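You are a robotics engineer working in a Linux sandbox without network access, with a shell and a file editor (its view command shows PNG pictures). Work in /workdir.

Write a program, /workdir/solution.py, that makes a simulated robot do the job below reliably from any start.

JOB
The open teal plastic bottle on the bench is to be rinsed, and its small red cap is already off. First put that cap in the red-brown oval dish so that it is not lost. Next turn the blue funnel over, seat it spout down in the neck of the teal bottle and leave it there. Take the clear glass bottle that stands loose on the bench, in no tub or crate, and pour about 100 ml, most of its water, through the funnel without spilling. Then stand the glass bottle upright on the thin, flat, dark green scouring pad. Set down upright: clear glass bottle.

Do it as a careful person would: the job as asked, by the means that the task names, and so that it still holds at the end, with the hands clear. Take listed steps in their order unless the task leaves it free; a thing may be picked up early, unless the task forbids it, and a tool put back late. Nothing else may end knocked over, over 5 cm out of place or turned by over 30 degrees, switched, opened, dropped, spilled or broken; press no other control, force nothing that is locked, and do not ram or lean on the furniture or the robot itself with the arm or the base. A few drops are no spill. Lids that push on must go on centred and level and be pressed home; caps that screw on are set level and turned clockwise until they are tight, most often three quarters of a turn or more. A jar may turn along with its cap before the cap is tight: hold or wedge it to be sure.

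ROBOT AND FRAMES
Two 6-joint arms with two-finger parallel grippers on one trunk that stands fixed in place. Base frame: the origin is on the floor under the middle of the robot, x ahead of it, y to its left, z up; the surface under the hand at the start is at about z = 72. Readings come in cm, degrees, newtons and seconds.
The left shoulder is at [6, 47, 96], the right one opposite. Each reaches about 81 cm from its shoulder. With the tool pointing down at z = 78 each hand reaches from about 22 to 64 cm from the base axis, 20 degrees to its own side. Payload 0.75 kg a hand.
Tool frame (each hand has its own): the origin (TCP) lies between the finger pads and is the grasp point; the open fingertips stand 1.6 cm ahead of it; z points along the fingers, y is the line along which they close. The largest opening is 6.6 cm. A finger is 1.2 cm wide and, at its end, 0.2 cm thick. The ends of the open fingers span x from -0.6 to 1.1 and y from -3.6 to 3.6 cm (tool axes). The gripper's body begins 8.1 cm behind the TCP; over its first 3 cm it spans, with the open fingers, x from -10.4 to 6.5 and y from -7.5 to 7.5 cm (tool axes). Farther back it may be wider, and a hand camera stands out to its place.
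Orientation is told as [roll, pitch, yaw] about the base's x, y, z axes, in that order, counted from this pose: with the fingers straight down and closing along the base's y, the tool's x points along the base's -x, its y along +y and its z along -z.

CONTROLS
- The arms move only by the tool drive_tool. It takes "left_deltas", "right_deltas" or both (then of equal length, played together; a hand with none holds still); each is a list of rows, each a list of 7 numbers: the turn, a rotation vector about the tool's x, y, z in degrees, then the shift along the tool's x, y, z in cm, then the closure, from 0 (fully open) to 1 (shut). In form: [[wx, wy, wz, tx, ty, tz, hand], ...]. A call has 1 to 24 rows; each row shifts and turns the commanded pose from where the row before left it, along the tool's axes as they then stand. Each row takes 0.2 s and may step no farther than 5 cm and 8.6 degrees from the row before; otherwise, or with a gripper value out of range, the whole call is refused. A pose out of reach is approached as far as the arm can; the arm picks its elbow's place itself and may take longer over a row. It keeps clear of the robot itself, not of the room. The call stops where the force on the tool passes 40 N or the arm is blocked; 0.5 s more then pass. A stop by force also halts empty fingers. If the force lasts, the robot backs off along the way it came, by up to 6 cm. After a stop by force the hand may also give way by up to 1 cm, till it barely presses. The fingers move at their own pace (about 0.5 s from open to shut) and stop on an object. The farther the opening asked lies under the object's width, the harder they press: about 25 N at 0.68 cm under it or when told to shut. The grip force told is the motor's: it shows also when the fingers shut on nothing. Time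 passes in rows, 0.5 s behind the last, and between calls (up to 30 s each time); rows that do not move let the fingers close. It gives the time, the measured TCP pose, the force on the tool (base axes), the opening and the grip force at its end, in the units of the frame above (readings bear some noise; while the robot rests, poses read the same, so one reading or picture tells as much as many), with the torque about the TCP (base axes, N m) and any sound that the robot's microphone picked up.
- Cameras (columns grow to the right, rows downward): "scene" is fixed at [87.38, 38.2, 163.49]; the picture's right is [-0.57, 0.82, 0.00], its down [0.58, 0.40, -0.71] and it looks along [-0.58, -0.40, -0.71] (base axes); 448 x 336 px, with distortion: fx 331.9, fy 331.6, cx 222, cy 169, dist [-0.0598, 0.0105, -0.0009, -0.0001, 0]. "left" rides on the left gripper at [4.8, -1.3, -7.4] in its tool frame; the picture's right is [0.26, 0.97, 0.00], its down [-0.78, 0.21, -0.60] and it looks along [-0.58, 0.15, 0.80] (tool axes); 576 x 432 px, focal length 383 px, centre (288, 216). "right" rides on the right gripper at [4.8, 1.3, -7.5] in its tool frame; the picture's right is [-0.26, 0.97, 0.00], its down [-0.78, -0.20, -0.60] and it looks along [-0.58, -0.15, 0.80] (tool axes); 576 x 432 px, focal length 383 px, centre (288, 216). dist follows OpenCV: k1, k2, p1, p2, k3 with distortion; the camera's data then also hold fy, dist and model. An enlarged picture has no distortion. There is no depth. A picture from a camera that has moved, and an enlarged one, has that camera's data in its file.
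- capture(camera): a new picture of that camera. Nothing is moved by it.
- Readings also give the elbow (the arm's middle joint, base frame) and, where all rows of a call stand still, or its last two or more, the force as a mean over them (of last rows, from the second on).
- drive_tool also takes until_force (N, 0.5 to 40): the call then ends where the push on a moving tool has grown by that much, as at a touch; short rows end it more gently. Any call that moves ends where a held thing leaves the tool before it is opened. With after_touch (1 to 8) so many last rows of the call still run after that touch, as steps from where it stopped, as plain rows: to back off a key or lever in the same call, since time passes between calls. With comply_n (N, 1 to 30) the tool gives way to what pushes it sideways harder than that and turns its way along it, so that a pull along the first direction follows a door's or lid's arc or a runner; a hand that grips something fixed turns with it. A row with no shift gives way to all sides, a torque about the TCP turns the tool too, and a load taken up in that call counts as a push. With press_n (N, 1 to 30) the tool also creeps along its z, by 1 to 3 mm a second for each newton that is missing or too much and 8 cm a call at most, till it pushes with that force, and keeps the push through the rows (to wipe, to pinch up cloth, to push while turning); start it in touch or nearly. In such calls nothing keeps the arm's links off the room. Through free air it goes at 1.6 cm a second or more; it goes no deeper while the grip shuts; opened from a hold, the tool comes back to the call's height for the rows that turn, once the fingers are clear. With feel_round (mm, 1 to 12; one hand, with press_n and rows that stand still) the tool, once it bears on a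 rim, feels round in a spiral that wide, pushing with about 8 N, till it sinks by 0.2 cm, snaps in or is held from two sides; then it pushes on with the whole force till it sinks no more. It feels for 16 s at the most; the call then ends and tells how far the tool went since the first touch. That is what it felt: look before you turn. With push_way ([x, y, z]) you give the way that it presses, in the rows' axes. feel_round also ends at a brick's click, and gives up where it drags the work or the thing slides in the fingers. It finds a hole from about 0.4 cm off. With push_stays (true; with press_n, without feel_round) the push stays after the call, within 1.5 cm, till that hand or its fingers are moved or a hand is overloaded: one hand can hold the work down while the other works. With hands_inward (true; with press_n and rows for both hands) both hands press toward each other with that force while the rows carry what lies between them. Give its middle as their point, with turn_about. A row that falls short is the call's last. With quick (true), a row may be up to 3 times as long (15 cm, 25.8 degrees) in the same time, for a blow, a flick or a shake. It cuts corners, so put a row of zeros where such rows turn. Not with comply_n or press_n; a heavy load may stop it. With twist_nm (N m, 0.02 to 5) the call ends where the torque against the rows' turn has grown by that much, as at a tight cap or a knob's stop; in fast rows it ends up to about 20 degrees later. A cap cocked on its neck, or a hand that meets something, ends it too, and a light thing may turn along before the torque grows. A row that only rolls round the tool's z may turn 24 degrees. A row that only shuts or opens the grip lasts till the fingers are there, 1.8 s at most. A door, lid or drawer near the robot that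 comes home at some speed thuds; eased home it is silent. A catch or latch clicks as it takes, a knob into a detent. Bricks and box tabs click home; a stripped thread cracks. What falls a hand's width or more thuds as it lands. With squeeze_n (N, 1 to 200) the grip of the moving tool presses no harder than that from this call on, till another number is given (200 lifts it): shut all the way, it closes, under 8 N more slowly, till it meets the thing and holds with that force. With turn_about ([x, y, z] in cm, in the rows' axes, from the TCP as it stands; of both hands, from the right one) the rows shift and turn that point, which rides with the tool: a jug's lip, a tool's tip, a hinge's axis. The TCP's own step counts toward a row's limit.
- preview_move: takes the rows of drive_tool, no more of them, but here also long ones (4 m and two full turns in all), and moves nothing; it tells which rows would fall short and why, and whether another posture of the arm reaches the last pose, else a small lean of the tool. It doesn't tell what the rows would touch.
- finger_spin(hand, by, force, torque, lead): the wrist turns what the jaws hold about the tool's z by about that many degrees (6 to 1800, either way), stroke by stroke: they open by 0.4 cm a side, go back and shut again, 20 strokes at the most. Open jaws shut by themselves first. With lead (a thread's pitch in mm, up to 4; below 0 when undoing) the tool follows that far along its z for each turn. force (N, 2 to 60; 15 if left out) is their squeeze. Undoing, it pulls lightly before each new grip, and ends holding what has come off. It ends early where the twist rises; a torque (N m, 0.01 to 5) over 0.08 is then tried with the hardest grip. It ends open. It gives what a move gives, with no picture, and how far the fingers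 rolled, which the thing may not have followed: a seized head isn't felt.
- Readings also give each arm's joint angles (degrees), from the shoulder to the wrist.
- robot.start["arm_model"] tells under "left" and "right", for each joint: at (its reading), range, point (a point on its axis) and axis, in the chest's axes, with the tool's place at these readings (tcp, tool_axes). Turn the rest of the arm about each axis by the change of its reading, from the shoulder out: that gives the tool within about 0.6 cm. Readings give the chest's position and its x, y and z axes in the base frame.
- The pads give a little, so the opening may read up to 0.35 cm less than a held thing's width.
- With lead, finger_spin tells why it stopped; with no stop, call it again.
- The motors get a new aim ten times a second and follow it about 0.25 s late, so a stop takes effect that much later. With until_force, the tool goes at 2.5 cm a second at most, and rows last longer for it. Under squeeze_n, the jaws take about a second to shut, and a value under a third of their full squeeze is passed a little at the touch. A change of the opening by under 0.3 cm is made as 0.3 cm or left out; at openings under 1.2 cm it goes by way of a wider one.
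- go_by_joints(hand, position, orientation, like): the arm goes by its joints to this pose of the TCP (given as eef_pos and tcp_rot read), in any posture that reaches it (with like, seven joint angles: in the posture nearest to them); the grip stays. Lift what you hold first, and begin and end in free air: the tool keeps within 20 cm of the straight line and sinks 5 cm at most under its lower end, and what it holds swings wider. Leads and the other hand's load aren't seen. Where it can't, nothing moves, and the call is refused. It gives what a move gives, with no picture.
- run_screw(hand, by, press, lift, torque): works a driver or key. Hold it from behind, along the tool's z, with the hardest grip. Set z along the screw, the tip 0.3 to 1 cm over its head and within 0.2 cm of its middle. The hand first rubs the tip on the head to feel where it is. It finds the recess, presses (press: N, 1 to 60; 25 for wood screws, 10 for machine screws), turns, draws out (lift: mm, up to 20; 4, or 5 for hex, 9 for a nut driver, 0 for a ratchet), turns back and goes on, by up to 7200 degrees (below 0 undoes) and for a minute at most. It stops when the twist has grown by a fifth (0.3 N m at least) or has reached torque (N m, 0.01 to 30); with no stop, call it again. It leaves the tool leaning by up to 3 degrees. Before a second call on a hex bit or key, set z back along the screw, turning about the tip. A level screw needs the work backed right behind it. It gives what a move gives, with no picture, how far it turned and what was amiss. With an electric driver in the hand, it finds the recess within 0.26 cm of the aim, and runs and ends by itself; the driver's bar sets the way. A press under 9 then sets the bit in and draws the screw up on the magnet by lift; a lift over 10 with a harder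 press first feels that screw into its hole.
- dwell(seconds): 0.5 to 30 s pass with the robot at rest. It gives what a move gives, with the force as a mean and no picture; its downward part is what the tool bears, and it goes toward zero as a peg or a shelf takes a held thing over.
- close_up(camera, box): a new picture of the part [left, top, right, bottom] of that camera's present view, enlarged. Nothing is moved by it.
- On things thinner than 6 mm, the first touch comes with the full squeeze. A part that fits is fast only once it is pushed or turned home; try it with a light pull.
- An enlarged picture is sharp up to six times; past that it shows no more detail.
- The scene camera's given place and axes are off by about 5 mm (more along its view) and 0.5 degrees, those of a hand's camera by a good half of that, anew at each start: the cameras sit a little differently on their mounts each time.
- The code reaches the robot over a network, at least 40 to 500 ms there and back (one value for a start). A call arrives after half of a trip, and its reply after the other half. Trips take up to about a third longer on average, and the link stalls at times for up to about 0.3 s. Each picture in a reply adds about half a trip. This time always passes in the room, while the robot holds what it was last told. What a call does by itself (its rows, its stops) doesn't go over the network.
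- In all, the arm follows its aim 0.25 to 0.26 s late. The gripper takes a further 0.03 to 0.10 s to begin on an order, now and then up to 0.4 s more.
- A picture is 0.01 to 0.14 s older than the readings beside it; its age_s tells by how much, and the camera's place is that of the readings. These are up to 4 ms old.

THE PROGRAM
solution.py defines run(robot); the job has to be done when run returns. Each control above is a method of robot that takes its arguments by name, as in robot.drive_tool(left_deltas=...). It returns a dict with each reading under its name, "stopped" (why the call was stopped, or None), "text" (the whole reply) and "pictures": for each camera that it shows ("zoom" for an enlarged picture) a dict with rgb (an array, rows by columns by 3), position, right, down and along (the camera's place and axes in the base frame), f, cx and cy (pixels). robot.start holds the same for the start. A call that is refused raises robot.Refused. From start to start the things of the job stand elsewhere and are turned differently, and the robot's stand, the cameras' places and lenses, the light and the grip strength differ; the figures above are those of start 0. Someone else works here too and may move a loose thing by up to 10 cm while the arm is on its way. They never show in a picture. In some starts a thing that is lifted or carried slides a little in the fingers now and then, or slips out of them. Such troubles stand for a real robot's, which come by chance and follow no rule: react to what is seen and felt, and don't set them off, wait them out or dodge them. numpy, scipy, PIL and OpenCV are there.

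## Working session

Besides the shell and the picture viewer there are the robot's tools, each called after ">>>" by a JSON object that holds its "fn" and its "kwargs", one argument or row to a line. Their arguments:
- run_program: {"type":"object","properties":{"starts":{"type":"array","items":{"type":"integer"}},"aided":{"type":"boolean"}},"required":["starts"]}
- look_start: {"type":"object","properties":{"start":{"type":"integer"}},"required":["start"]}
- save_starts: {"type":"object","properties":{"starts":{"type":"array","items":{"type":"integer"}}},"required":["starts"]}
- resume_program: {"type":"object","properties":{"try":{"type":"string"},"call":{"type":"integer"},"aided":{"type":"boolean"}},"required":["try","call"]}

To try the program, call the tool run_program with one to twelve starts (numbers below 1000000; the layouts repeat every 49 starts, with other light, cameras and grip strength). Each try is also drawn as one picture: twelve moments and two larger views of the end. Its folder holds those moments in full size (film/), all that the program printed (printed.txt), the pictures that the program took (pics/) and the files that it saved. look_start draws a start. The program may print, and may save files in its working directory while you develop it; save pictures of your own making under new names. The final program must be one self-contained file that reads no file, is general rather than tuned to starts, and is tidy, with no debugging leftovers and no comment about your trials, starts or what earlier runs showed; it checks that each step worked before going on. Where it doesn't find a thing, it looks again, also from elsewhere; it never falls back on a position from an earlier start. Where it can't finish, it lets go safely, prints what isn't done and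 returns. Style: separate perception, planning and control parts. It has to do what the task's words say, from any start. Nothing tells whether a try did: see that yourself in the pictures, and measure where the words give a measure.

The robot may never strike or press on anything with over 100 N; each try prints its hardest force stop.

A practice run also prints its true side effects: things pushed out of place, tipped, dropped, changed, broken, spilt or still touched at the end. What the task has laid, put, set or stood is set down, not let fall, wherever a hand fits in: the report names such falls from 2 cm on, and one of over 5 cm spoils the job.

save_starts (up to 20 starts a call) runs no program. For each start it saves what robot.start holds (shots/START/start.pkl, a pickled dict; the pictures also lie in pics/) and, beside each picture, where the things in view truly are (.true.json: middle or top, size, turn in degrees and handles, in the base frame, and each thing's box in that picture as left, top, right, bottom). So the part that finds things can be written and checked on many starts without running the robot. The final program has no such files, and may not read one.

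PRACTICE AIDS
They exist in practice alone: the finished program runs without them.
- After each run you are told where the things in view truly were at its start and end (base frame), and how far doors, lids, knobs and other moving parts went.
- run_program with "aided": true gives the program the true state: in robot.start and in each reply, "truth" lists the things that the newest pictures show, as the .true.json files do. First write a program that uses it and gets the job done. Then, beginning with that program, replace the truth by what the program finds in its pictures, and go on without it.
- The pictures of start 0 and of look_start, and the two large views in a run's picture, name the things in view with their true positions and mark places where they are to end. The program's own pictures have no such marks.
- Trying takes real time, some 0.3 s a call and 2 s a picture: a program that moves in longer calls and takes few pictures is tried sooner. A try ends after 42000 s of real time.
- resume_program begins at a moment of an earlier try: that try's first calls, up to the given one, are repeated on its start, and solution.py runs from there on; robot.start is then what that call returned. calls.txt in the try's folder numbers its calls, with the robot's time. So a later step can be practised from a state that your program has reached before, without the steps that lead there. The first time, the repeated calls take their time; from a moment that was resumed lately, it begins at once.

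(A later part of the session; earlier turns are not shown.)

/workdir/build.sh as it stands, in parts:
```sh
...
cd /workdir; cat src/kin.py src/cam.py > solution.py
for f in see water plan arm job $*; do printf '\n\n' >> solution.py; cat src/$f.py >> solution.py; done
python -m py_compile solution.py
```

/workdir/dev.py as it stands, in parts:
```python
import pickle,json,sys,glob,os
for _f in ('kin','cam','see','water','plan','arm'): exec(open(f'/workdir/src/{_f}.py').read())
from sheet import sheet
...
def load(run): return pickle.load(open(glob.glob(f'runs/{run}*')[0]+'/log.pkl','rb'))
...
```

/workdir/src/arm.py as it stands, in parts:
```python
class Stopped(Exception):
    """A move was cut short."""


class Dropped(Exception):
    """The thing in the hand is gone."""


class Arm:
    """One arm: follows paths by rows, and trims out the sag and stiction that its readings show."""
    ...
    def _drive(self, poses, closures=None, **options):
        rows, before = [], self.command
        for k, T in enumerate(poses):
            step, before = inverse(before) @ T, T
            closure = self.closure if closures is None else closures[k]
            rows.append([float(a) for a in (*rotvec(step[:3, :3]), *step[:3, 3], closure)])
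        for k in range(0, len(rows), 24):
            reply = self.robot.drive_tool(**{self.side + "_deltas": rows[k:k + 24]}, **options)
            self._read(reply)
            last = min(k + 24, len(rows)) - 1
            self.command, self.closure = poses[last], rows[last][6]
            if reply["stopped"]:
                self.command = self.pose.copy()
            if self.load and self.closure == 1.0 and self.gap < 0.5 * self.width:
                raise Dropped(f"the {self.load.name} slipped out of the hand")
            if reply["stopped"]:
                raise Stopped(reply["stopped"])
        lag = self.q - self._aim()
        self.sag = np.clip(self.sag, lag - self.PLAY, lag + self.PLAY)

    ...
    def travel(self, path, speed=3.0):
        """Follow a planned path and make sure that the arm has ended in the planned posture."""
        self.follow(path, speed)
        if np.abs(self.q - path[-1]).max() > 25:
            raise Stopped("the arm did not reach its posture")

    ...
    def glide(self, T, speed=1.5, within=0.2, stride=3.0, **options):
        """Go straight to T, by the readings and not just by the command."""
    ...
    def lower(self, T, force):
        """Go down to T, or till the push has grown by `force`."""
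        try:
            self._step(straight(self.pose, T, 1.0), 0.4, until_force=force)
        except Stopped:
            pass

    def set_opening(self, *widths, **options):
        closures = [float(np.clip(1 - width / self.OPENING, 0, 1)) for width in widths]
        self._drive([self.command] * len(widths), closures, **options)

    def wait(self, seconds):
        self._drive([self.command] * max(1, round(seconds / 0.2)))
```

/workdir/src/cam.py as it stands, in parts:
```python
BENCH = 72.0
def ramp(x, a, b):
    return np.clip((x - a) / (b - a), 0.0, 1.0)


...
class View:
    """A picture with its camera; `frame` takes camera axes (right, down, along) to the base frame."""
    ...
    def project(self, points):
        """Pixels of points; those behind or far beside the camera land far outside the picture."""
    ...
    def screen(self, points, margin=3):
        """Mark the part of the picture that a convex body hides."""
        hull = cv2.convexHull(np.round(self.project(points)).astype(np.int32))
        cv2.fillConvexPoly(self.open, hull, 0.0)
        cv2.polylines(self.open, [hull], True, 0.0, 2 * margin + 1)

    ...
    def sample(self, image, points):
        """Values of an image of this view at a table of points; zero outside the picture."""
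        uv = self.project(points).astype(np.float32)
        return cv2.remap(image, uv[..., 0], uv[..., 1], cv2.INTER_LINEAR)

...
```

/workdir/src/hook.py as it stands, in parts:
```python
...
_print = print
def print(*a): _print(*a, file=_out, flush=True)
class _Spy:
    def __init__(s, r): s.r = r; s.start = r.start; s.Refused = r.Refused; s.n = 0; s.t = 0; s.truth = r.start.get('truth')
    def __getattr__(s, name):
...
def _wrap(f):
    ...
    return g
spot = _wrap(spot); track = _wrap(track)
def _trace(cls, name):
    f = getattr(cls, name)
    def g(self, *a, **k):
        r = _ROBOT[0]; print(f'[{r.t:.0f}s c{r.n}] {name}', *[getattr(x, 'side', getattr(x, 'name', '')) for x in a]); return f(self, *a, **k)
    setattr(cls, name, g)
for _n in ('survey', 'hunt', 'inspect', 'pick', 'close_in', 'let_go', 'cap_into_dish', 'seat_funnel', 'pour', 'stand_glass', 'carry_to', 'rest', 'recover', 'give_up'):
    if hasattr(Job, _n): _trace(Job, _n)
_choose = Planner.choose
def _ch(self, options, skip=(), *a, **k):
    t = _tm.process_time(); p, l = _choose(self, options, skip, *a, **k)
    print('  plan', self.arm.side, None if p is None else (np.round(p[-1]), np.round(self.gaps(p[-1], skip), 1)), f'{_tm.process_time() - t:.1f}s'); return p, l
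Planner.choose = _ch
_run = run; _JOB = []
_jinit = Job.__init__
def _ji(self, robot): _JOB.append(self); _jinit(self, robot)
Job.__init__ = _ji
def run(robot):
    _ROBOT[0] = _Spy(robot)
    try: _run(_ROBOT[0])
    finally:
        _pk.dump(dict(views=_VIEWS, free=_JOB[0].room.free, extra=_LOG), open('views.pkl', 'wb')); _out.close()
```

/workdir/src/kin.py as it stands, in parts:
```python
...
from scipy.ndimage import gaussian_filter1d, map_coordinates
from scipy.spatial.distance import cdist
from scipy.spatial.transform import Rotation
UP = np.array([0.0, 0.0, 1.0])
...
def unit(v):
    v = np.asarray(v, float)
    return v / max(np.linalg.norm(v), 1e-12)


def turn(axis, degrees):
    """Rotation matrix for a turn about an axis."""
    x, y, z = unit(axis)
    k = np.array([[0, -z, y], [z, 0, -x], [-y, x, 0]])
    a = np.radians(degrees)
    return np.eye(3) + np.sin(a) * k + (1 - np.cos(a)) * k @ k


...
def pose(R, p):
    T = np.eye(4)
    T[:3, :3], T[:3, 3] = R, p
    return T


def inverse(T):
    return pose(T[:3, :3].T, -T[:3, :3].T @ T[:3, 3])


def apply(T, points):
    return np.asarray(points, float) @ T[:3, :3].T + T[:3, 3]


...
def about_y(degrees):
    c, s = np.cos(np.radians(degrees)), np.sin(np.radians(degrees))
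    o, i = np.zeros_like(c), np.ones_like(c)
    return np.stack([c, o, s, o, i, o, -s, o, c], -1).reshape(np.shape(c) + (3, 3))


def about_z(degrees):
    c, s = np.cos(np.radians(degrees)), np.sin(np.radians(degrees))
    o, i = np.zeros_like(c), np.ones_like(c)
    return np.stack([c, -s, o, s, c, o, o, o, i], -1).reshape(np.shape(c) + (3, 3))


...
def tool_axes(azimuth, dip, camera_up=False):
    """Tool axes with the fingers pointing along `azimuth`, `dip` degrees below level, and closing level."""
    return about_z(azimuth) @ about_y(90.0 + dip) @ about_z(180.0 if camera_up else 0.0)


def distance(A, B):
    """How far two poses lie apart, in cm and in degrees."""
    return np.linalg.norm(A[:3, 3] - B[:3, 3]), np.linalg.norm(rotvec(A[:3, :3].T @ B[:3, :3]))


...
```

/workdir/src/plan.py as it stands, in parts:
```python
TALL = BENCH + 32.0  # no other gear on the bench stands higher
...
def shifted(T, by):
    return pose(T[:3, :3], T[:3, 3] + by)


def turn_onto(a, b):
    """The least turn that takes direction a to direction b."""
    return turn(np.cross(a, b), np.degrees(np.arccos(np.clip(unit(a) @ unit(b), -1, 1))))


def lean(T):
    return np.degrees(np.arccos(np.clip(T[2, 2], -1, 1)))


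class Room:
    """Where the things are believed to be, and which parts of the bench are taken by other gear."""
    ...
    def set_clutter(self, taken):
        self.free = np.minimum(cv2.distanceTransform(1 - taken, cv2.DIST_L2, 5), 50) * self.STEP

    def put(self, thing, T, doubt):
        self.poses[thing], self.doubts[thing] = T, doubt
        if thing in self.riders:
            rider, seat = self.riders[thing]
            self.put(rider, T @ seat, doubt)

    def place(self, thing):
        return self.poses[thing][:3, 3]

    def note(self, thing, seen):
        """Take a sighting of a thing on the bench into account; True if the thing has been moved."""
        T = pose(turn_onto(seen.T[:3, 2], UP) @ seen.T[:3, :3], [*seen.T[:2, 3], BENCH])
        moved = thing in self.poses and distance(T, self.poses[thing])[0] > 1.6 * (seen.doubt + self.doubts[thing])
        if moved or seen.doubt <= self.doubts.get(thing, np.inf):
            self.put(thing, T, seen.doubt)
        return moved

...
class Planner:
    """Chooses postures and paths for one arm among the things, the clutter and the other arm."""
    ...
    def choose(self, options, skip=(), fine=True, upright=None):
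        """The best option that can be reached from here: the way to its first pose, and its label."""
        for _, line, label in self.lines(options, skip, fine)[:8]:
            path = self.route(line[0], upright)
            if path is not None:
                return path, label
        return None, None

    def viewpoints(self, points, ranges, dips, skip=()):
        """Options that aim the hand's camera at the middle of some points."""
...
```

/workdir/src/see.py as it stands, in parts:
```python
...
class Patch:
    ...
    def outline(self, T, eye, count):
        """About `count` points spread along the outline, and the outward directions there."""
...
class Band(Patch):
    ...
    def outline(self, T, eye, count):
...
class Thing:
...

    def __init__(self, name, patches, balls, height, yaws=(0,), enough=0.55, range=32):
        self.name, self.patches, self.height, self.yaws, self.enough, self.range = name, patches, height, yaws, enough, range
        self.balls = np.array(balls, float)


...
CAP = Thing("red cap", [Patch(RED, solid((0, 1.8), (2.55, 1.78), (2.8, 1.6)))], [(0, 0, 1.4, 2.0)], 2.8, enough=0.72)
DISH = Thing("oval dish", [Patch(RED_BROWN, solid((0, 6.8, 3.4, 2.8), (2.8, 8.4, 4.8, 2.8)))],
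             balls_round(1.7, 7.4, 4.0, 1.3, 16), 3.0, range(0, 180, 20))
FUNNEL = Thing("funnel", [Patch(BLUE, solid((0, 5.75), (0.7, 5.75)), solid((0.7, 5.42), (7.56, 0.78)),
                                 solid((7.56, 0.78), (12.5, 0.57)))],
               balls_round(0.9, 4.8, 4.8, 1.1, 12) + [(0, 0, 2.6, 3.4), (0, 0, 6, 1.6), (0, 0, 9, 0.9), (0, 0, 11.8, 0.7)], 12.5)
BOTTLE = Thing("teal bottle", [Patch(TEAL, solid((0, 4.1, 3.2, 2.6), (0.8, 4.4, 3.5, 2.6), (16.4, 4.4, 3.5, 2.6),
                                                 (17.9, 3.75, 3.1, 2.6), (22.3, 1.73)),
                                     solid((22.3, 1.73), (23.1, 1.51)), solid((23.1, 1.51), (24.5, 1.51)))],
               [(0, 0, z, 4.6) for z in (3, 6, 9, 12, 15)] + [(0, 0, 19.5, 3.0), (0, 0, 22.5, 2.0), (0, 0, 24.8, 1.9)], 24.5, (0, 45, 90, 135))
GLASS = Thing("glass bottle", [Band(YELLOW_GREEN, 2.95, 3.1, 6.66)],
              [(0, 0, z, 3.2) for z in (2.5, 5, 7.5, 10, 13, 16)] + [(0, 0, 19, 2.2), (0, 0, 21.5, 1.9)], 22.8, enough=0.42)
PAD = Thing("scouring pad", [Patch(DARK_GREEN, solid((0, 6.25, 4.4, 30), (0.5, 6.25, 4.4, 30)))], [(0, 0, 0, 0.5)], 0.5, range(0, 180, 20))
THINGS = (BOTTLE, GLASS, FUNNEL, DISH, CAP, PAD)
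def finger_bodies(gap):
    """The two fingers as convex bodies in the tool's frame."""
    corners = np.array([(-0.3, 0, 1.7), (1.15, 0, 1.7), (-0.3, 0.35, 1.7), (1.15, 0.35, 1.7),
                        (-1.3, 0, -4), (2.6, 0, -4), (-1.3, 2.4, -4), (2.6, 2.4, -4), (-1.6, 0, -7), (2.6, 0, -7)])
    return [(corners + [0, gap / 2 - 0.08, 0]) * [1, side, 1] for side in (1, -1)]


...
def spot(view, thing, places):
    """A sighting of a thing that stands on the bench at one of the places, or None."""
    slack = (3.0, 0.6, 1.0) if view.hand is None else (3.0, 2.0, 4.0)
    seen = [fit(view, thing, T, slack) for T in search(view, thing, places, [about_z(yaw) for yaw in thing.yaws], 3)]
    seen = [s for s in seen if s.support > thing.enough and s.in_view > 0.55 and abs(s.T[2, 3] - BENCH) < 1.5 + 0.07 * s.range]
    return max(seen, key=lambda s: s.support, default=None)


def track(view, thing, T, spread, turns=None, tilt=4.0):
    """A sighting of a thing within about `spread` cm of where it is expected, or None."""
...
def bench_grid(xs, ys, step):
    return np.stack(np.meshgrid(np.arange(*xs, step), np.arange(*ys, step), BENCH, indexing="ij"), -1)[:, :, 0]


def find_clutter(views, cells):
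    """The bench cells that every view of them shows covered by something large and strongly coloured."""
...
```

```bash
cd /workdir && mkdir -p old && cp -r src old/src_v1 && cat > src/water.py <<'E'
GLASS_INSIDE = np.array([(0.7, 2.5), (10.5, 2.5), (12, 2.2), (13.2, 1.3), (14.5, 1.9), (16, 1.8), (18, 1.5), (20, 1.1), (21, 0.8), (22.8, 0.8)])
ABOVE_LABEL, BELOW_LABEL = (6.85, 10.8), (0.9, 2.9)


def water_volume(up, level):
    """Millilitres in the glass bottle below the plane up . p = level, which is given in the bottle's frame."""
    z, dz = np.linspace(*GLASS_INSIDE[[0, -1], 0], 400, retstep=True)
    r = np.interp(z, *GLASS_INSIDE.T)
    a = np.arccos(np.clip((up[2] * z - level) / (r * max(np.hypot(*up[:2]), 0.02)), -1, 1))
    return dz * np.sum(r * r * (a - np.sin(a) * np.cos(a)))


def water_level(up, volume):
    return brentq(lambda level: water_volume(up, level) - max(volume, 0.1), -30, 30, xtol=0.01)


def read_water(view, T, least, most, window=ABOVE_LABEL):
    """The water in the glass bottle at T, as (millilitres, the bottle's tilt to the water's surface), or None.

    The surface is read on the near wall, which looks browner where it is dry."""
    x, y, _ = apply(inverse(T), view.eye)
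    step, radius = 0.03, GLASS_INSIDE[0, 1]
    z, angle = np.meshgrid(np.arange(*window, step), np.arctan2(y, x) + np.arange(-1.0, 1.0, step / radius), indexing="ij")
    wall = np.stack([radius * np.cos(angle), radius * np.sin(angle), z], -1)
    tangent = np.stack([-np.sin(angle), np.cos(angle), 0 * z], -1)
    rgb = view.sample(view.smooth, apply(T, wall)) + 4
    along, around = np.gradient(cv2.GaussianBlur(np.log(rgb[..., 0] / rgb[..., 2]), (0, 0), 1.5), step)
    clearest, reading = 0.25, None
    for error in np.arange(-8, 8.1, 0.5):
        up = turn([x, y, 0], error) @ T[2, :3]
        slope = np.hypot(tangent @ up, up[2])
        rise = np.clip(along * up[2] + around * (tangent @ up), -slope, slope)
        bins = np.round((wall @ up + 10) / step).astype(int).ravel()
        rises, lengths = (gaussian_filter1d(np.bincount(bins, a.ravel()), 1.0) for a in (rise, slope))
        levels = np.arange(len(rises)) * step - 10
        clarity = rises / (lengths + 40) * (levels > water_level(up, least)) * (levels < water_level(up, most))
        if clarity.max() > clearest:
            clearest, reading = clarity.max(), (water_volume(up, levels[clarity.argmax()]), np.degrees(np.arccos(up[2])))
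    return reading
E
cat > src/ways.py <<'E'
TIP, NECK, MOUTH, FOOT, PAD_TOP = np.outer([FUNNEL.height, BOTTLE.height, GLASS.height, 0, PAD.height], UP)
SEAT = pose(about_y(180.0), 33.25 * UP)  # the seated funnel in the teal bottle's frame
GLASS_GRIP = 7.8 * UP
OUTFLOW = MOUTH + [0, 0.17, 0]  # the glass bottle pours while its water stands above this point


def cap_grips():
    """Grips are (cost, the tool's pose in the thing's frame, stations on the way in)."""
    return [((90 - dip) / 30, pose(R, 2.3 * UP), [-back * R[:, 2] for back in (10, 5)])
            for azimuth, dip in product(range(-180, 180, 15), (90, 75, 60, 48)) for R in [tool_axes(azimuth, dip)]]


def funnel_grips():
    """Nearly level grips on the spout, so that a roll of the wrist turns the funnel over."""
    return [(dip / 10, pose(R, 8.7 * UP), [-back * R[:, 2] for back in (8, 4.5, 2)])
            for azimuth, dip in product(range(-180, 180, 10), (6, 10)) for R in [tool_axes(azimuth, dip)]]


def glass_grips():
    """Grips just above the label, from which the hand's camera sees the water."""
    return [(abs(dip - 20) / 5, pose(tool_axes(azimuth, dip), GLASS_GRIP + 0.7 * ahead), [-back * ahead for back in (11, 7, 4.5)])
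            for azimuth, dip in product(range(-180, 180, 10), (20, 25)) for ahead in [about_z(azimuth)[:, 0]]]


def cap_ways():
    """Ways are (cost, the load's key poses about its goal, label). The hand holds a load from its -x side."""
    return [(0, [shifted(T, 10 * UP), T], T) for yaw in range(0, 360, 15) for T in [pose(about_z(yaw), 0.9 * UP)]]


def funnel_ways():
    over = [pose(about_z(yaw) @ about_y(180.0), TIP) for yaw in range(0, 360, 8)]
    return [(0, [shifted(T, 7 * UP), shifted(T, -UP), shifted(T, -UP - 9 * T[:3, 0])], None) for T in over]


def pouring_ways():
    return [(0, [tipped(yaw, tilt) for tilt in (0, 35, 70, 85, 101)] + [tipped(yaw, 85, True)], yaw) for yaw in range(-90, 120, 10)]


def standing_ways():
    return [(0, [shifted(T, 8 * UP), T, shifted(T, -9 * T[:3, 0])], T) for yaw in range(0, 360, 10) for T in [pose(about_z(yaw), FOOT)]]


def tipped(yaw, tilt, gauging=False):
    """The glass bottle's pose about the middle of the funnel's rim, tipped to its left by `tilt` degrees.

    For gauging it is raised, and rolled so that the hand's camera sees its underside."""
    R = about_z(yaw) @ turn([1, 0, 0], -tilt) @ about_z(-20.0 * gauging)
    if tilt < 70:
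        return pose(R, apply(tipped(yaw, 70), GLASS_GRIP) + 9 * ramp(tilt, 70, 0) * UP - R @ GLASS_GRIP)
    mouth = about_z(yaw) @ [0, -2.0, np.interp(tilt, (70, 80, 90), (7.5, 5.4, 4.4)) + 2.0 * gauging]
    return pose(R, mouth - R @ MOUTH)


def pouring_tilt(volume):
    """The tilt at which the glass bottle pours till this many millilitres are left."""
    tilts = np.arange(101.0, 80.0, -0.5)
    ups = [turn([1, 0, 0], -tilt)[2] for tilt in tilts]
    return np.interp(volume, [water_volume(up, up @ OUTFLOW) for up in ups], tilts)
E
cat > src/look.py <<'E'
class Failed(Exception):
    """A step that cannot be done."""


class Missed(Exception):
    """A step that did not come off and may be tried again."""


class Station:
    """The two arms with their cameras, and the room as these have shown it."""

    REACH = bench_grid((17, 75), (-52, 52), 1.0).reshape(-1, 3)
    LOOKOUTS = {"left": [(40, 20), (48, 5), (32, 30), (55, 28), (32, 0)], "right": [(44, -20), (52, -6), (34, -32), (58, -28), (32, -8)]}

    def __init__(self, robot):
        self.robot, self.room = robot, Room()
        self.left, self.right = Arm(robot, "left"), Arm(robot, "right")
        self.planner = {self.left: Planner(self.left, self.right, self.room), self.right: Planner(self.right, self.left, self.room)}
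        self.scene = View(robot.start["pictures"]["scene"])
        self.standing = list(THINGS)

    def hand_view(self, arm, past_load=False):
        picture = self.robot.capture(camera=arm.side)["pictures"][arm.side]
        screens = [apply(arm.pose, body) for body in finger_bodies(arm.gap)]
        if past_load and arm.load:
            screens += [apply(arm.pose @ arm.hold, body) for body in arm.load.patches[0].bodies]
        return View(picture, arm, screens)

    def scene_view(self):
        return View(self.robot.capture(camera="scene")["pictures"]["scene"])

    def scene_close_up(self, point, half):
        u, v = self.scene.project(point)
        high = np.clip(half * self.scene.f / np.linalg.norm(point - self.scene.eye), 30, self.scene.height / 2)
        wide = high * self.scene.width / self.scene.height
        u, v = np.clip(u, wide, self.scene.width - wide), np.clip(v, high, self.scene.height - high)
        box = [int(a) for a in (u - wide, v - high, u + wide, v + high)]
        return View(self.robot.close_up(camera="scene", box=box)["pictures"]["zoom"])

    def take_in(self, view):
        """Update the room from a view; returns the sightings."""
        found = {}
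        for thing in self.standing:
            places = self.REACH
            if thing in self.room.poses:
                places = places[np.linalg.norm(places - self.room.place(thing), axis=1) < 15]
            seen = spot(view, thing, places)
            if seen:
                found[thing] = seen
                self.room.note(thing, seen)
                for body in thing.patches[0].bodies:
                    view.screen(apply(seen.T, body), 1)
        return found

    def go(self, arm, options, skip=(), speed=3.0, **wishes):
        """Travel to the first pose of the best option; returns its label, or None if there is no way."""
        path, label = self.planner[arm].choose(options, skip, **wishes)
        if path is not None:
            arm.travel(path, speed)
        return label

    def rest(self, arm):
        """Take an empty hand out of the way, to its own side."""
        rests = [pose(tool_axes(0, 90), arm.kin.shoulder + [ahead, 0, 20]) for ahead in (24, 30)]
        self.go(arm, [(0, [T], T) for T in rests], fine=False)

    def aim(self, arm, points, ranges, dips, skip, tried):
        """Bring a hand's camera to a view of some points, from elsewhere than the poses tried, and add it to these."""
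        options = self.planner[arm].viewpoints(points, ranges, dips, skip)
        reached = self.go(arm, [o for o in options if all(distance(o[2], T)[0] > 10 for T in tried)], fine=False)
        tried.append(arm.pose)
        return reached is not None

    def look_out(self, arm, number):
        """Go to a high view of one part of the bench."""
        options = self.planner[arm].viewpoints([[*self.LOOKOUTS[arm.side][number], BENCH]], (56, 52, 62), (100, 90, 80))
        self.go(arm, [o for o in options if o[2][2, 3] > TALL + 5], fine=False)

    def survey(self):
        for arm in (self.left, self.right):
            self.look_out(arm, 0)
        views = [self.hand_view(self.left), self.hand_view(self.right), self.scene_view()]
        for view in views:
            self.take_in(view)
        for thing in THINGS:
            if thing not in self.room.poses:
                views += self.hunt(thing)
        self.room.set_clutter(find_clutter(views, Room.CELLS))

    def hunt(self, thing):
        """Search the whole bench for a thing with the free hands; returns the views taken."""
        self.room.poses.pop(thing, None)
        views = []
        for number, arm in product(range(5), (self.left, self.right)):
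            if arm.load is None:
                self.look_out(arm, number)
                views.append(self.hand_view(arm))
                if thing in self.take_in(views[-1]):
                    return views
        raise Failed(f"the {thing.name} cannot be found")

    def inspect(self, arm, thing):
        """Find a thing afresh from close by."""
        tried = []
        for attempt in range(5):
            if attempt == 3:
                self.hunt(thing)
            elif attempt:
                self.take_in(self.scene_view())
            T = self.room.poses[thing]
            points = apply(T, thing.patches[0].outline(np.eye(4), apply(inverse(T), arm.kin.shoulder), 12)[0])
            ranges = [32 + more + 8 * (attempt in (1, 2)) for more in (0, 6, 12)]
            if self.aim(arm, points, ranges, (75, 90, 60), [thing], tried):
                seen = self.take_in(self.hand_view(arm, past_load=True)).get(thing)
                if seen:
                    self.room.doubts[thing] = max(self.room.doubts[thing], seen.doubt)
                    self.room.note(thing, seen)
                    return
        raise Failed(f"the {thing.name} cannot be made out")

    def check_hold(self, arm):
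        """See how the glass bottle lies in the fingers now; returns the view."""
        view = self.hand_view(arm)
        seen = track_in_hand(view, arm.load, arm.pose @ arm.hold)
        if seen:
            arm.hold = inverse(arm.pose) @ seen.T
        return view

    def gauge(self, arm, least, most):
        """The water in the held glass bottle and by how much the bottle's tilt is misread, or None."""
        reading = read_water(self.check_hold(arm), arm.pose @ arm.hold, least, most)
        return reading and (reading[0], reading[1] - lean(arm.pose @ arm.hold))

    def measure(self, observer, first, second):
        """The offset from a point on one thing to a point on another, as offset_between gives it."""
        middle = (apply(first[1], 5 * UP) + apply(*second[1:])) / 2
        return offset_between([self.hand_view(observer), self.scene_close_up(middle, 20)], first, second, 4.5)

    def relate(self, arm, observer, point, target, goal):
        """Measure from a point on the load to a goal on the target, and put the target there in the room.

        Returns the sightings of load and target, or None."""
        held, there = arm.pose @ arm.hold, self.room.poses[target]
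        found = self.measure(observer, (arm.load, held, point), (target, there, goal))
        if found is None:
            return None
        self.room.shift(target, apply(held, point) + found[0] - apply(there, goal))
        return found[1:]
E
cat > src/job.py <<'E'
class Job(Station):
    """The four steps, and the handling that they share. A step may be begun anew at any point."""

    TO_POUR = 100.0

    def __init__(self, robot):
        super().__init__(robot)
        self.sources = {}  # where each thing was taken from
        self.water_left = self.water_wanted = None

    def close_in(self, arm, thing, grip, stations):
        """Approach in steps, each aimed by a new picture; returns the thing's pose, or None if it is lost."""
        T = self.room.poses[thing]
        for k, station in enumerate(stations):
            arm.glide(T @ shifted(grip, station), within=0.5 if k == 0 else 0.25)
            seen = track(self.hand_view(arm), thing, T, 1.0 if k else 3.0, tilt=2.0 if k else 4.0)
            if seen is None or distance(seen.T, T)[0] > 4:
                return None
            T = seen.T
        arm.glide(T @ shifted(grip, stations[-1]))
        arm.glide(T @ grip, speed=0.8, stride=1.6)
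        return T

    def pick(self, arm, thing, grips, widths, squeeze):
        """Take up a thing by the best of the grips; the fingers must stop between the two widths."""
        for _ in range(4):
            self.inspect(arm, thing)
            T = self.room.poses[thing]
            chosen = self.go(arm, [(cost, [T @ shifted(grip, stations[0]), T @ grip, shifted(T @ grip, 7 * UP)], (grip, stations))
                                   for cost, grip, stations in grips], [thing])
            if chosen is None:
                raise Failed(f"there is no way to take hold of the {thing.name}")
            outside = arm.pose
            T = self.close_in(arm, thing, *chosen)
            if T is not None:
                arm.set_opening(0, squeeze_n=squeeze)
                arm.wait(0.4)
                if widths[0] < arm.gap < widths[1]:
                    across = chosen[0][:3, 1]
                    self.sources[thing] = T @ pose(about_z(np.degrees(np.arctan2(-across[0], across[1]))), FOOT)
                    arm.load, arm.hold, arm.width = thing, inverse(arm.pose) @ self.sources[thing], arm.gap
                    self.standing.remove(thing)
                    arm.shift(7 * UP, speed=0.6)
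                    return
                arm.set_opening(Arm.OPENING)
            arm.glide(outside, within=1.0)
        raise Failed(f"the {thing.name} could not be picked up")

    def carry(self, arm, place, ways, skip):
        """Carry the load to the start of the best of the ways about a place; returns that way's label."""
        options = [(cost, [shifted(T, place) @ inverse(arm.hold) for T in keys], label) for cost, keys, label in ways]
        label = self.go(arm, options, skip, 2.0, upright=30 if arm.load is GLASS else None)
        if label is None:
            raise Failed(f"there is no way to bring the {arm.load.name} to its place")
        if arm.load is GLASS:
            self.check_hold(arm)
        return label

    def line_up(self, arm, observer, point, target, goal, ways, skip):
        """Carry the load to a goal on the target, and have the other hand measure how a point on it lies to that goal."""
        tried = []
        for _ in range(5):
            place = apply(self.room.poses[target], goal)
            label = self.carry(arm, place, ways, skip)
            held = apply(arm.pose @ arm.hold, 5 * UP)
            points = np.linspace(held, place + 0.3 * (place - held), 5)
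            away = 14 + np.linalg.norm(points[-1] - points[0])
            self.aim(observer, points, (away, away + 6, away + 12, away + 20), (65, 80, 50), [target], tried)
            if self.relate(arm, observer, point, target, goal):
                if np.linalg.norm(apply(self.room.poses[target], goal) - place) < 5:
                    return label
            else:
                self.take_in(self.hand_view(observer))
                self.take_in(self.scene_view())
        raise Failed(f"the {arm.load.name} cannot be lined up with the {target.name}")

    def let_go(self, arm, *widths):
        arm.set_opening(*widths)
        self.room.put(arm.load, arm.pose @ arm.hold, 1.0)
        arm.load = None

    def back_away(self, arm):
        arm.shift(-9 * unit(arm.pose[:3, 2] * [1, 1, 0]), speed=1.0)

    def loose_again(self, thing):
        """Reckon with a thing on the bench, somewhere below where it last was."""
        self.room.riders.pop(BOTTLE if thing is FUNNEL else None, None)
        self.room.put(thing, pose(np.eye(3), [*self.room.place(thing)[:2], BENCH]), 8.0)
        self.standing.append(thing)

    def cap_into_dish(self):
        arm = self.left
        if CAP in self.standing:
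            self.inspect(arm, DISH)
            self.pick(arm, CAP, cap_grips(), (3.0, 3.9), 12)
        if arm.load:
            rest = self.carry(arm, self.room.place(DISH), cap_ways(), [DISH])
            dish = track(self.hand_view(arm, past_load=True), DISH, self.room.poses[DISH], 3.0)
            if dish is None or distance(dish.T, self.room.poses[DISH])[0] > 4:
                self.inspect(arm, DISH)
                raise Missed("the dish is not where it was")
            arm.glide(shifted(rest, dish.T[:3, 3] + 3 * UP) @ inverse(arm.hold), within=0.4)
            arm.glide(shifted(rest, dish.T[:3, 3]) @ inverse(arm.hold), speed=0.8, within=0.4)
            self.let_go(arm, 4.2, 5.0)
            arm.shift(10 * UP)
            arm.set_opening(Arm.OPENING)
        tried = []
        for _ in range(4):
            view = self.hand_view(arm)
            dish = track(view, DISH, self.room.poses[DISH], 3.0)
            if dish and cap_in_dish(view, dish.T):
                return
            self.aim(arm, [self.room.place(DISH)], (24, 30), (100, 85), [DISH], tried)
        self.loose_again(CAP)
        raise Missed("the cap cannot be seen in the dish")

    def centre_spout(self, arm, observer):
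        """Bring the funnel upright and its tip over the neck; returns the offset from tip to neck."""
        straighten = np.eye(3)
        for _ in range(6):
            tip, neck = apply(arm.pose @ arm.hold, TIP), apply(self.room.poses[BOTTLE], NECK)
            arm.glide(pose(straighten, neck + 2.7 * UP - straighten @ tip) @ arm.pose, speed=0.8, within=0.15)
            seen = self.relate(arm, observer, TIP, BOTTLE, NECK)
            if seen is None:
                break
            straighten = turn_onto(-seen[0].T[:3, 2], seen[1].T[:3, 2])
            offset = apply(self.room.poses[BOTTLE], NECK) - apply(arm.pose @ arm.hold, TIP)
            if np.hypot(*offset[:2]) < 0.35 and lean(straighten) < 5:
                return offset
        raise Missed("the funnel's spout is not over the neck")

    def seat_funnel(self):
        arm, observer = self.left, self.right
        if FUNNEL in self.standing:
            self.pick(arm, FUNNEL, funnel_grips(), (1.0, 2.4), 200)
        if arm.load:
            self.line_up(arm, observer, TIP, BOTTLE, NECK, funnel_ways(), [BOTTLE])
            offset = self.centre_spout(arm, observer)
            arm.glide(shifted(arm.pose, offset + 1.0 * UP), speed=0.5, within=0.3, stride=1.0)
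            arm.glide(shifted(arm.pose, -1.3 * UP), speed=0.5, within=1.0, stride=1.0)
            self.let_go(arm, *np.arange(arm.gap + 0.4, 4.8, 0.35))
            self.room.seat(FUNNEL, BOTTLE, SEAT)
            arm.shift(-1.0 * UP, speed=0.5)
            arm.set_opening(*np.linspace(5.0, Arm.OPENING, 5))
            self.back_away(arm)
        self.rest(arm)
        tried = []
        for _ in range(3):
            found = self.measure(observer, (FUNNEL, self.room.poses[FUNNEL], TIP), (BOTTLE, self.room.poses[BOTTLE], NECK))
            if found and np.hypot(*found[0][:2]) < 1.5 and found[0][2] > 2.0:
                return
            self.aim(observer, [self.room.place(FUNNEL), self.room.place(FUNNEL) - 16 * UP], (35, 42), (60, 75), [BOTTLE, FUNNEL], tried)
        self.loose_again(FUNNEL)
        raise Missed("the funnel cannot be seen in the neck")

    def pour(self):
        arm, observer = self.right, self.left
        if GLASS in self.standing:
            self.pick(arm, GLASS, glass_grips(), (4.8, 6.0), 200)
            self.check_hold(arm)
        yaw = self.line_up(arm, observer, MOUTH, FUNNEL, FOOT, pouring_ways(), [])

        def tip(tilt, gauging=False, within=1.0):
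            arm.glide(shifted(tipped(yaw, tilt, gauging), self.room.place(FUNNEL)) @ inverse(arm.hold), within=within, stride=8)

        readings = []
        tip(20)
        for tilt in (38, 46, 54, 62, 70, 78):
            tip(tilt)
            arm.wait(1.0)
            readings += filter(None, [self.gauge(arm, *((90, 220) if self.water_left is None else (0, self.water_left + 20)))])
        if self.water_left is None:
            if len(readings) < 3:
                raise Missed("the water in the glass bottle cannot be made out")
            self.water_left = np.median([volume for volume, _ in readings[:3]])
            self.water_wanted = max(self.water_left - self.TO_POUR, 5.0)
        misread, more = np.median([error for _, error in readings] or [0.0]), 0.0

        # A marble in the neck shuts the mouth when the bottle is tipped far and frees it when it is tipped back: so pour in rounds.
        for _ in range(10):
            before = self.water_left
            if before < self.water_wanted + 5:
                break
            aim = max(before - 70, self.water_wanted - 8)
            tip(83 - misread, within=0.4)
            tip(min(pouring_tilt(aim) - misread + more, 104))
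            PROBE(self, 'peak')
            arm.wait(2.0)
            tip(76 - misread)
            arm.wait(0.6)
            tip((85 if aim < 90 else 80) - misread, gauging=True)
            arm.wait(2.0)
            reading = self.gauge(arm, aim - 25, before + 15)
            self.water_left = min(reading[0] if reading else aim + 0.3 * (before - aim), before)
            if before - self.water_left < 0.35 * (before - aim):
                more += 1.0
        for tilt in (76, 60, 30, 0):
            tip(tilt)
        PROBE(self, 'upright')
        if self.water_left > self.water_wanted + 12:
            raise Missed("too little water has come out")

    def stand_glass(self):
        arm, observer = self.right, self.left
        if GLASS in self.standing:
            self.pick(arm, GLASS, glass_grips(), (4.8, 6.0), 200)
        if arm.load:
            self.rest(observer)
            rest = self.line_up(arm, observer, FOOT, PAD, PAD_TOP, standing_ways(), [PAD])

            def at(height):
                return shifted(rest, apply(self.room.poses[PAD], PAD_TOP) + height * UP) @ inverse(arm.hold)

            arm.glide(at(3.5), within=0.4)
            self.check_hold(arm)
            if not self.relate(arm, observer, FOOT, PAD, PAD_TOP):
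                raise Missed("the glass bottle cannot be seen over the pad")
            arm.glide(at(1.8), speed=0.6, within=0.4)
            arm.lower(at(-0.7), 8)
            self.let_go(arm, 5.4, 5.8, 6.2, Arm.OPENING)
            self.back_away(arm)
        tried = []
        for _ in range(3):
            found = self.measure(observer, (GLASS, self.room.poses[GLASS], FOOT), (PAD, self.room.poses[PAD], PAD_TOP))
            if found and np.hypot(*found[0][:2]) < 2.5:
                self.rest(observer)
                self.rest(arm)
                return
            self.aim(observer, [self.room.place(PAD), self.room.place(PAD) + 6 * UP], (30, 38), (75, 60), [GLASS, PAD], tried)
        self.loose_again(GLASS)
        raise Missed("the glass bottle cannot be seen standing on the pad")

    def recover(self, trouble):
        """Get the hand whose move went wrong into free air, with the glass bottle upright."""
        arm = trouble.arm
        if isinstance(trouble, Dropped):
            thing = arm.load
            self.let_go(arm, Arm.OPENING)
            self.loose_again(thing)
        if arm.load is None:
            arm.set_opening(Arm.OPENING)
            arm.shift(-8 * arm.pose[:3, 2], speed=1.0)
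        else:
            right = turn_onto((arm.pose @ arm.hold)[:3, 2], UP) if arm.load is GLASS else np.eye(3)
            arm.glide(pose(right @ arm.pose[:3, :3], arm.pose[:3, 3] + 6 * UP), within=1.0)

    def put_back(self, arm):
        """Stand the load where it was taken from."""
        source = self.sources[arm.load]
        rest = self.carry(arm, source[:3, 3], standing_ways(), [])
        arm.glide(shifted(rest, source[:3, 3] + 2 * UP) @ inverse(arm.hold), within=0.4)
        arm.lower(shifted(rest, source[:3, 3] - UP) @ inverse(arm.hold), 8)
        self.let_go(arm, *np.linspace(arm.gap + 0.4, Arm.OPENING, 4))
        arm.shift(-9 * arm.pose[:3, 2], speed=1.0)

    def attempt(self, action, *arguments):
        """Do something, and begin it anew after a mishap; True once it has worked."""
        mishap = None
        for _ in range(6):
            try:
                if mishap:
                    mishap, trouble = None, mishap
                    self.recover(trouble)
                action(*arguments)
                return True
            except Stopped as trouble:
                print(f"The {trouble.arm.side} arm stopped: {trouble}.")
                mishap = trouble
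            except (Missed, self.robot.Refused) as trouble:
                print(f"Trying again: {trouble}.")
            except Failed as trouble:
                print(f"Giving up: {trouble}.")
                break
        return False


def run(robot):
    job = Job(robot)
    steps = [(job.survey, "find the things"), (job.cap_into_dish, "put the cap in the dish"),
             (job.seat_funnel, "seat the funnel in the teal bottle"), (job.pour, "pour 100 ml through the funnel"),
             (job.stand_glass, "stand the glass bottle on the pad")]
    while steps and job.attempt(steps[0][0]):
        steps.pop(0)
    for arm in (job.left, job.right):
        if arm.load:
            job.attempt(job.put_back, arm)
    print("Not done: " + "; ".join(what for _, what in steps) + "." if steps else "The job is done.")
E
python - <<'E'
s=open('/workdir/src/arm.py').read()
s=s.replace('''class Stopped(Exception):
    """A move was cut short."""


class Dropped(Exception):''','''class Stopped(Exception):
    """An arm's move was cut short."""

    def __init__(self, arm, why):
        super().__init__(why)
        self.arm = arm


class Dropped(Stopped):''')
s=s.replace('raise Dropped(f','raise Dropped(self, f').replace('raise Stopped(','raise Stopped(self, ')
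s=s.replace('''        except Stopped:
            pass''','''        except Stopped as stop:
            if isinstance(stop, Dropped):
                raise''')
open('/workdir/src/arm.py','w').write(s)
s=open('/workdir/src/plan.py').read()
s=s.replace('''    def place(self, thing):''','''    def seat(self, rider, base, seat):
        self.riders[base] = rider, seat
        self.put(base, self.poses[base], 1.5)

    def shift(self, thing, by):
        """Move a thing, with what it sits on or carries."""
        base = next((base for base, (rider, _) in self.riders.items() if rider is thing), thing)
        self.put(base, shifted(self.poses[base], by), 1.5)

    def place(self, thing):''')
open('/workdir/src/plan.py','w').write(s)
s=open('/workdir/src/kin.py').read()
s=s.replace('from scipy.spatial.distance','from scipy.optimize import brentq\nfrom scipy.spatial.distance')
open('/workdir/src/kin.py','w').write(s)
s=open('/workdir/src/see.py').read()
s=s.replace(''', enough=0.55, range=32):
        self.name, self.patches, self.height, self.yaws, self.enough, self.range = name, patches, height, yaws, enough, range''',''', enough=0.55):
        self.name, self.patches, self.height, self.yaws, self.enough = name, patches, height, yaws, enough''')
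open('/workdir/src/see.py','w').write(s)
s=open('/workdir/src/ways.py').read()
s=s.replace('shifted(T, -UP - 9 * T[:3, 0])], None)','shifted(T, -UP - 9 * T[:3, 0])], T)')
open('/workdir/src/ways.py','w').write(s)
s=open('/workdir/src/hook.py').read()
s=s.replace("spot = _wrap(spot); track = _wrap(track)","""spot = _wrap(spot); track = _wrap(track)
_tih = track_in_hand
def track_in_hand(view, thing, T):
    s = _tih(view, thing, T); V = _VIEWS[view.id]; V['seen'].append(('hand', thing.name, s and s.T, s and s.support, T))
    h = s and inverse(view.hand.pose) @ s.T
    print(f"  v{view.id} c{V['call']} in hand:", s and f"{apply(h, GLASS_GRIP)} ax {h[:3, 2] * 57.3} sup {s.support:.2f} vis {s.in_view:.2f}"); return s
_rw = read_water
def read_water(view, T, *a):
    r = _rw(view, T, *a); print(f'  WATER v{view.id} tilt {lean(T):.1f}', r and f'V {r[0]:.1f} misread {r[1] - lean(T):.1f}', a); return r
_cid = cap_in_dish
def cap_in_dish(view, dish):
    s = _cid(view, dish); print('  cap in dish', s and (apply(inverse(dish), s.T[:3, 3]), round(s.support, 2))); return s
_ob = offset_between
def offset_between(views, a, b, spread):
    r = _ob(views, a, b, spread); print('  OFFSET', a[0].name, '->', b[0].name, r and r[0], 'expected', apply(*b[1:]) - apply(*a[1:])); return r
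def PROBE(job, tag):
    print('  PROBE', tag, f'tilt {lean(job.right.pose @ job.right.hold):.1f} left {job.water_left:.1f} wanted {job.water_wanted:.1f}')
    if tag == 'peak': job.hand_view(job.left)
    if tag == 'upright':
        T = job.right.pose @ job.right.hold
        job.aim(job.left, [apply(T, 2 * UP), apply(T, 5 * UP)], (22, 28, 34), (45, 55, 65), [], [])
        v = job.hand_view(job.left); s = track(v, GLASS, T, 4.0)
        if s: read_water(v, s.T, 0, 60, BELOW_LABEL)""")
s=s.replace("'carry_to', 'rest', 'recover', 'give_up'","'line_up', 'recover', 'put_back'")
s=s.replace("def print(*a): _print(*a, file=_out, flush=True)","def print(*a):\n    _print(*a, file=_out, flush=True)\n    if str(a[0])[:1] not in ' [' and not str(a[0]).startswith('SOUND'): _print(*a)")
open('/workdir/src/hook.py','w').write(s)
E
sed -i 's/for f in see water plan arm job/for f in see water plan ways arm look job/' build.sh; sed -i "s/'plan','arm')/'plan','ways','arm')/" dev.py; ./build.sh hook && python -c "import solution" && rm -f trace.txt
```

```text
(no output)
```

>>> {"fn": "run_program", "kwargs": {
  "starts": [49,54,60,72],
  "aided": true
}}

```text
start 49: the program ran to its end; ended at 299 s after 184 calls; force stops 0; side effects: none; picture: runs/026_start49/film.png
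truly, at the start (base frame, cm): lid middle [32.0, 5.0, 73.4], turned -90.0 degrees; soap dish middle [26.9, 25.5, 73.5], turned -86.0 degrees; funnel middle [52.4, 21.7, 78.2], turned 67.0 degrees; thick bleach bottle middle [40.2, -0.2, 85.1], turned 60.0 degrees; dirty bottle middle [31.1, -30.5, 83.4], turned 172.0 degrees; scouring pad middle [61.1, -13.6, 72.3], its own corners [[57.5, -6.5, 72.3], [55.7, -18.8, 72.3], [64.4, -20.7, 72.5], [66.1, -8.3, 72.3]], 100% lying open
truly, at the end (base frame, cm): 
The job is done.

start 54: the program ran to its end; ended at 323 s after 189 calls; force stops 0; side effects: none; picture: runs/026_start54/film.png
truly, at the start (base frame, cm): lid middle [32.0, 15.0, 73.4], turned -90.0 degrees; soap dish middle [25.5, 30.5, 73.5], turned -39.0 degrees; funnel middle [45.6, 34.9, 78.2], turned -116.0 degrees; thick bleach bottle middle [39.1, -2.0, 85.1], turned 14.0 degrees; dirty bottle middle [42.4, -21.3, 83.4], turned 22.0 degrees; scouring pad middle [61.1, -3.6, 72.3], its own corners [[57.5, 3.5, 72.3], [55.7, -8.8, 72.3], [64.4, -10.7, 72.5], [66.1, 1.7, 72.3]], 100% lying open; clean bottle middle [57.5, -51.6, 84.2], turned 9.0 degrees; clean bottle middle [59.6, -44.7, 84.2], turned 128.0 degrees
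truly, at the end (base frame, cm): 
STOP 180 stopped in row 4 (right hand): the force on the tool changed by as much as was asked; the commanded pose now lies on the row's line, as far along as the tool got
The job is done.

start 60: the program ran to its end; ended at 332 s after 191 calls; force stops 0; side effects: none; picture: runs/026_start60/film.png
truly, at the start (base frame, cm): lid middle [32.0, 10.0, 73.4], turned -90.0 degrees; soap dish middle [26.9, 29.8, 73.5], turned -94.0 degrees; funnel middle [46.2, 25.9, 78.2], turned -81.0 degrees; thick bleach bottle middle [53.0, 6.0, 85.1], turned 5.0 degrees; dirty bottle middle [30.6, -30.1, 83.4], turned 93.0 degrees; scouring pad middle [61.1, -8.6, 72.3], its own corners [[57.5, -1.5, 72.3], [55.7, -13.8, 72.3], [64.4, -15.7, 72.5], [66.1, -3.3, 72.3]], 100% lying open; clean bottle middle [57.5, -56.6, 84.2], turned 9.0 degrees; clean bottle middle [59.6, -49.7, 84.2], turned 128.0 degrees
truly, at the end (base frame, cm): 
The job is done.

start 72: the program ran to its end; ended at 314 s after 180 calls; force stops 0; side effects: none; picture: runs/026_start72/film.png
truly, at the start (base frame, cm): 
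truly, at the end (base frame, cm): 
The job is done.
```

```bash
cd /workdir && for s in 49 54 60 72; do echo "== $s"; grep -E "WATER|PROBE|OFFSET|cap in|STOP|SOUND|Trying|NONE|None" runs/026_start$s/trace.txt | sed -E 's/\(np.float64.*//; s/\(90, 220\)//' | cut -c1-120; done
```

```text
== 49
  cap in dish None
  cap in dish (array([ 0.35, -0.88, -0.53]), np.float64(0.95))
  OFFSET funnel -> teal bottle [ 0.9  -0.03 -7.42] expected [-0.03 -0.29 -7.22]
  OFFSET funnel -> teal bottle [ 0.16 -0.1  -2.65] expected [-0.02 -0.03 -2.69]
  OFFSET funnel -> teal bottle [ 0.45 -0.41  3.55] expected [0.   0.   3.75]
  v27 c109 in hand: None
  v28 c113 in hand: None
  OFFSET glass bottle -> funnel [ -2.3   12.89 -26.12] expected [ -3.02  15.66 -25.36]
  v31 c120 in hand: None
  WATER v31 tilt 38.0 V 139.5 misread -2.0 
  v32 c123 in hand: None
  WATER v32 tilt 45.9 V 141.1 misread -2.0 
  v33 c126 in hand: None
  WATER v33 tilt 54.5 V 145.5 misread -0.5 
  v34 c129 in hand: None
  WATER v34 tilt 62.2 V 152.6 misread 0.5 
  v35 c132 in hand: None
  WATER v35 tilt 70.3 V 158.6 misread 1.0 
  v36 c135 in hand: None
  WATER v36 tilt 77.8 V 165.4 misread 2.0 
  PROBE peak tilt 94.2 left 141.1 wanted 41.1
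  WATER v38 tilt 84.8 V 70.5 misread 2.2 
  PROBE peak tilt 95.2 left 70.5 wanted 41.1
  WATER v40 tilt 85.2 V 39.4 misread 1.3 
  PROBE upright tilt 0.3 left 39.4 wanted 41.1
  WATER v41 tilt 2.7 V 39.7 misread -0.1 (0, 60, (0.9, 2.9))
  OFFSET glass bottle -> scouring pad [ 0.96 -0.67 -5.69] expected [ 0.71  0.73 -6.3 ]
  OFFSET glass bottle -> scouring pad [ 0.01 -0.07 -3.45] expected [-0.08 -0.27 -3.67]
  OFFSET glass bottle -> scouring pad [-0.06  0.08 -0.2 ] expected [-0.53 -0.01 -0.21]
== 54
  cap in dish (array([-0.33,  0.05, -0.18]), np.float64(0.97))
  v13 c44 left track funnel: NONE
  OFFSET funnel -> teal bottle [-1.31 -0.93 -7.21] expected [-0.08  0.09 -7.35]
  OFFSET funnel -> teal bottle [ 0.14  0.1  -3.03] expected [ 0.1   0.08 -2.85]
  plan left None 0.0s
  OFFSET funnel -> teal bottle [-0.51 -0.06  3.64] expected [ 0.   -0.    3.75]
  v28 c115 in hand: None
  plan left None 0.1s
  v30 c118 left track glass bottle: NONE
  OFFSET glass bottle -> funnel [ -4.6   12.21 -24.7 ] expected [ -6.49  13.84 -23.62]
  v32 c123 in hand: None
  WATER v32 tilt 37.9 V 128.9 misread 1.0 
  v33 c126 in hand: None
  WATER v33 tilt 45.7 V 129.2 misread 1.0 
  v34 c129 in hand: None
  WATER v34 tilt 54.2 V 128.3 misread 7.9 
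  WATER v35 tilt 62.4 V 130.0 misread 1.5 
  WATER v36 tilt 70.4 V 130.9 misread 2.0 
  WATER v37 tilt 78.4 V 130.3 misread 2.0 
  PROBE peak tilt 92.8 left 128.9 wanted 28.9
  WATER v39 tilt 82.8 V 34.6 misread -3.5 
  PROBE peak tilt 95.0 left 34.6 wanted 28.9
  WATER v41 tilt 83.4 V 30.5 misread 1.3 
  PROBE upright tilt 0.2 left 30.5 wanted 28.9
  WATER v42 tilt 3.9 V 39.1 misread -0.3 (0, 60, (0.9, 2.9))
  OFFSET glass bottle -> scouring pad [-0.32  0.94 -7.  ] expected [-0.25  0.24 -7.49]
  v48 c178 scene track glass bottle: NONE
  OFFSET glass bottle -> scouring pad [ 0.02 -0.98 -4.21] expected [ 0.02 -0.05 -3.56]
STOP 180 stopped in row 4 (right hand): the force on the tool changed by as much as was asked; the commanded pose now li
  v50 c186 scene track glass bottle: NONE
  OFFSET glass bottle -> scouring pad [ 0.36 -0.16 -0.32] expected [-0.16  0.02 -1.09]
== 60
  cap in dish (array([0.35, 0.39, 0.02]), np.float64(0.79))
  OFFSET funnel -> teal bottle [ 0.52 -0.84 -7.12] expected [ 0.01 -0.01 -7.55]
  OFFSET funnel -> teal bottle [-0.14  0.08 -2.73] expected [ 0.   -0.03 -2.61]
  OFFSET funnel -> teal bottle [0.1  0.28 3.72] expected [-0.    0.    3.75]
  OFFSET glass bottle -> funnel [  3.16  14.71 -22.65] expected [  1.71  14.2  -22.68]
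  v30 c120 in hand: None
  WATER v30 tilt 37.3 V 127.8 misread -3.4 
  v31 c123 in hand: None
  WATER v31 tilt 45.6 V 127.8 misread -3.9 
  WATER v32 tilt 54.6 V 133.4 misread -5.4 
  v33 c129 in hand: None
  WATER v33 tilt 62.3 V 133.7 misread -2.5 
  WATER v34 tilt 70.2 V 128.6 misread -3.5 
  WATER v35 tilt 77.7 V 134.6 misread -3.9 
  PROBE peak tilt 98.1 left 127.8 wanted 27.8
  WATER v37 tilt 88.5 V 57.0 misread -5.7 
  PROBE peak tilt 100.2 left 57.0 wanted 27.8
  WATER v39 tilt 88.0 V 0.1 misread 4.4 
  PROBE upright tilt 0.2 left 0.1 wanted 27.8
  WATER v40 tilt 2.7 V 42.6 misread -1.2 (0, 60, (0.9, 2.9))
  OFFSET glass bottle -> scouring pad [ 2.23 -1.17 -7.01] expected [ 0.15  0.6  -7.64]
  v46 c178 scene track glass bottle: NONE
  OFFSET glass bottle -> scouring pad [ 0.37  0.11 -3.57] expected [-0.06 -0.12 -3.54]
  OFFSET glass bottle -> scouring pad [-0.46  0.84 -0.54] expected [-0.49 -0.16 -0.29]
== 72
  cap in dish (array([ 0.46, -0.1 ,  0.14]), np.float64(0.92))
  OFFSET funnel -> teal bottle [ 0.44  0.39 -7.11] expected [-0.17 -0.1  -6.76]
  OFFSET funnel -> teal bottle [-0.07  0.04 -2.9 ] expected [-0.12 -0.04 -2.76]
  OFFSET funnel -> teal bottle [ 0.36 -0.26  3.65] expected [0.   0.   3.75]
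  v29 c109 scene track funnel: NONE
  OFFSET glass bottle -> funnel [-17.01  -4.1  -23.99] expected [-16.58  -2.87 -24.58]
  WATER v30 tilt 38.1 V 139.8 misread 1.0 
  v31 c117 in hand: None
  WATER v31 tilt 46.1 V 139.7 misread 1.0 
  WATER v32 tilt 53.6 V 140.6 misread 1.5 
  v33 c123 in hand: None
  WATER v33 tilt 62.4 V 141.7 misread 1.0 
  WATER v34 tilt 70.7 V 131.4 misread 1.5 
  v35 c129 in hand: None
  WATER v35 tilt 77.8 V 129.5 misread 1.0 
  PROBE peak tilt 92.1 left 139.8 wanted 39.8
  WATER v37 tilt 85.9 V 65.3 misread 1.3 
  PROBE peak tilt 94.9 left 65.3 wanted 39.8
  WATER v39 tilt 84.4 V 28.0 misread 5.2 
  PROBE upright tilt 0.2 left 28.0 wanted 39.8
  WATER v40 tilt 1.1 V 42.6 misread 0.1 (0, 60, (0.9, 2.9))
  OFFSET glass bottle -> scouring pad [ 0.83 -0.18 -6.92] expected [ 0.09  0.16 -7.15]
  OFFSET glass bottle -> scouring pad [-0.07 -0.02 -3.84] expected [-0.04  0.12 -3.79]
  OFFSET glass bottle -> scouring pad [-0.53  0.   -0.08] expected [-0.51 -0.2  -0.13]
```

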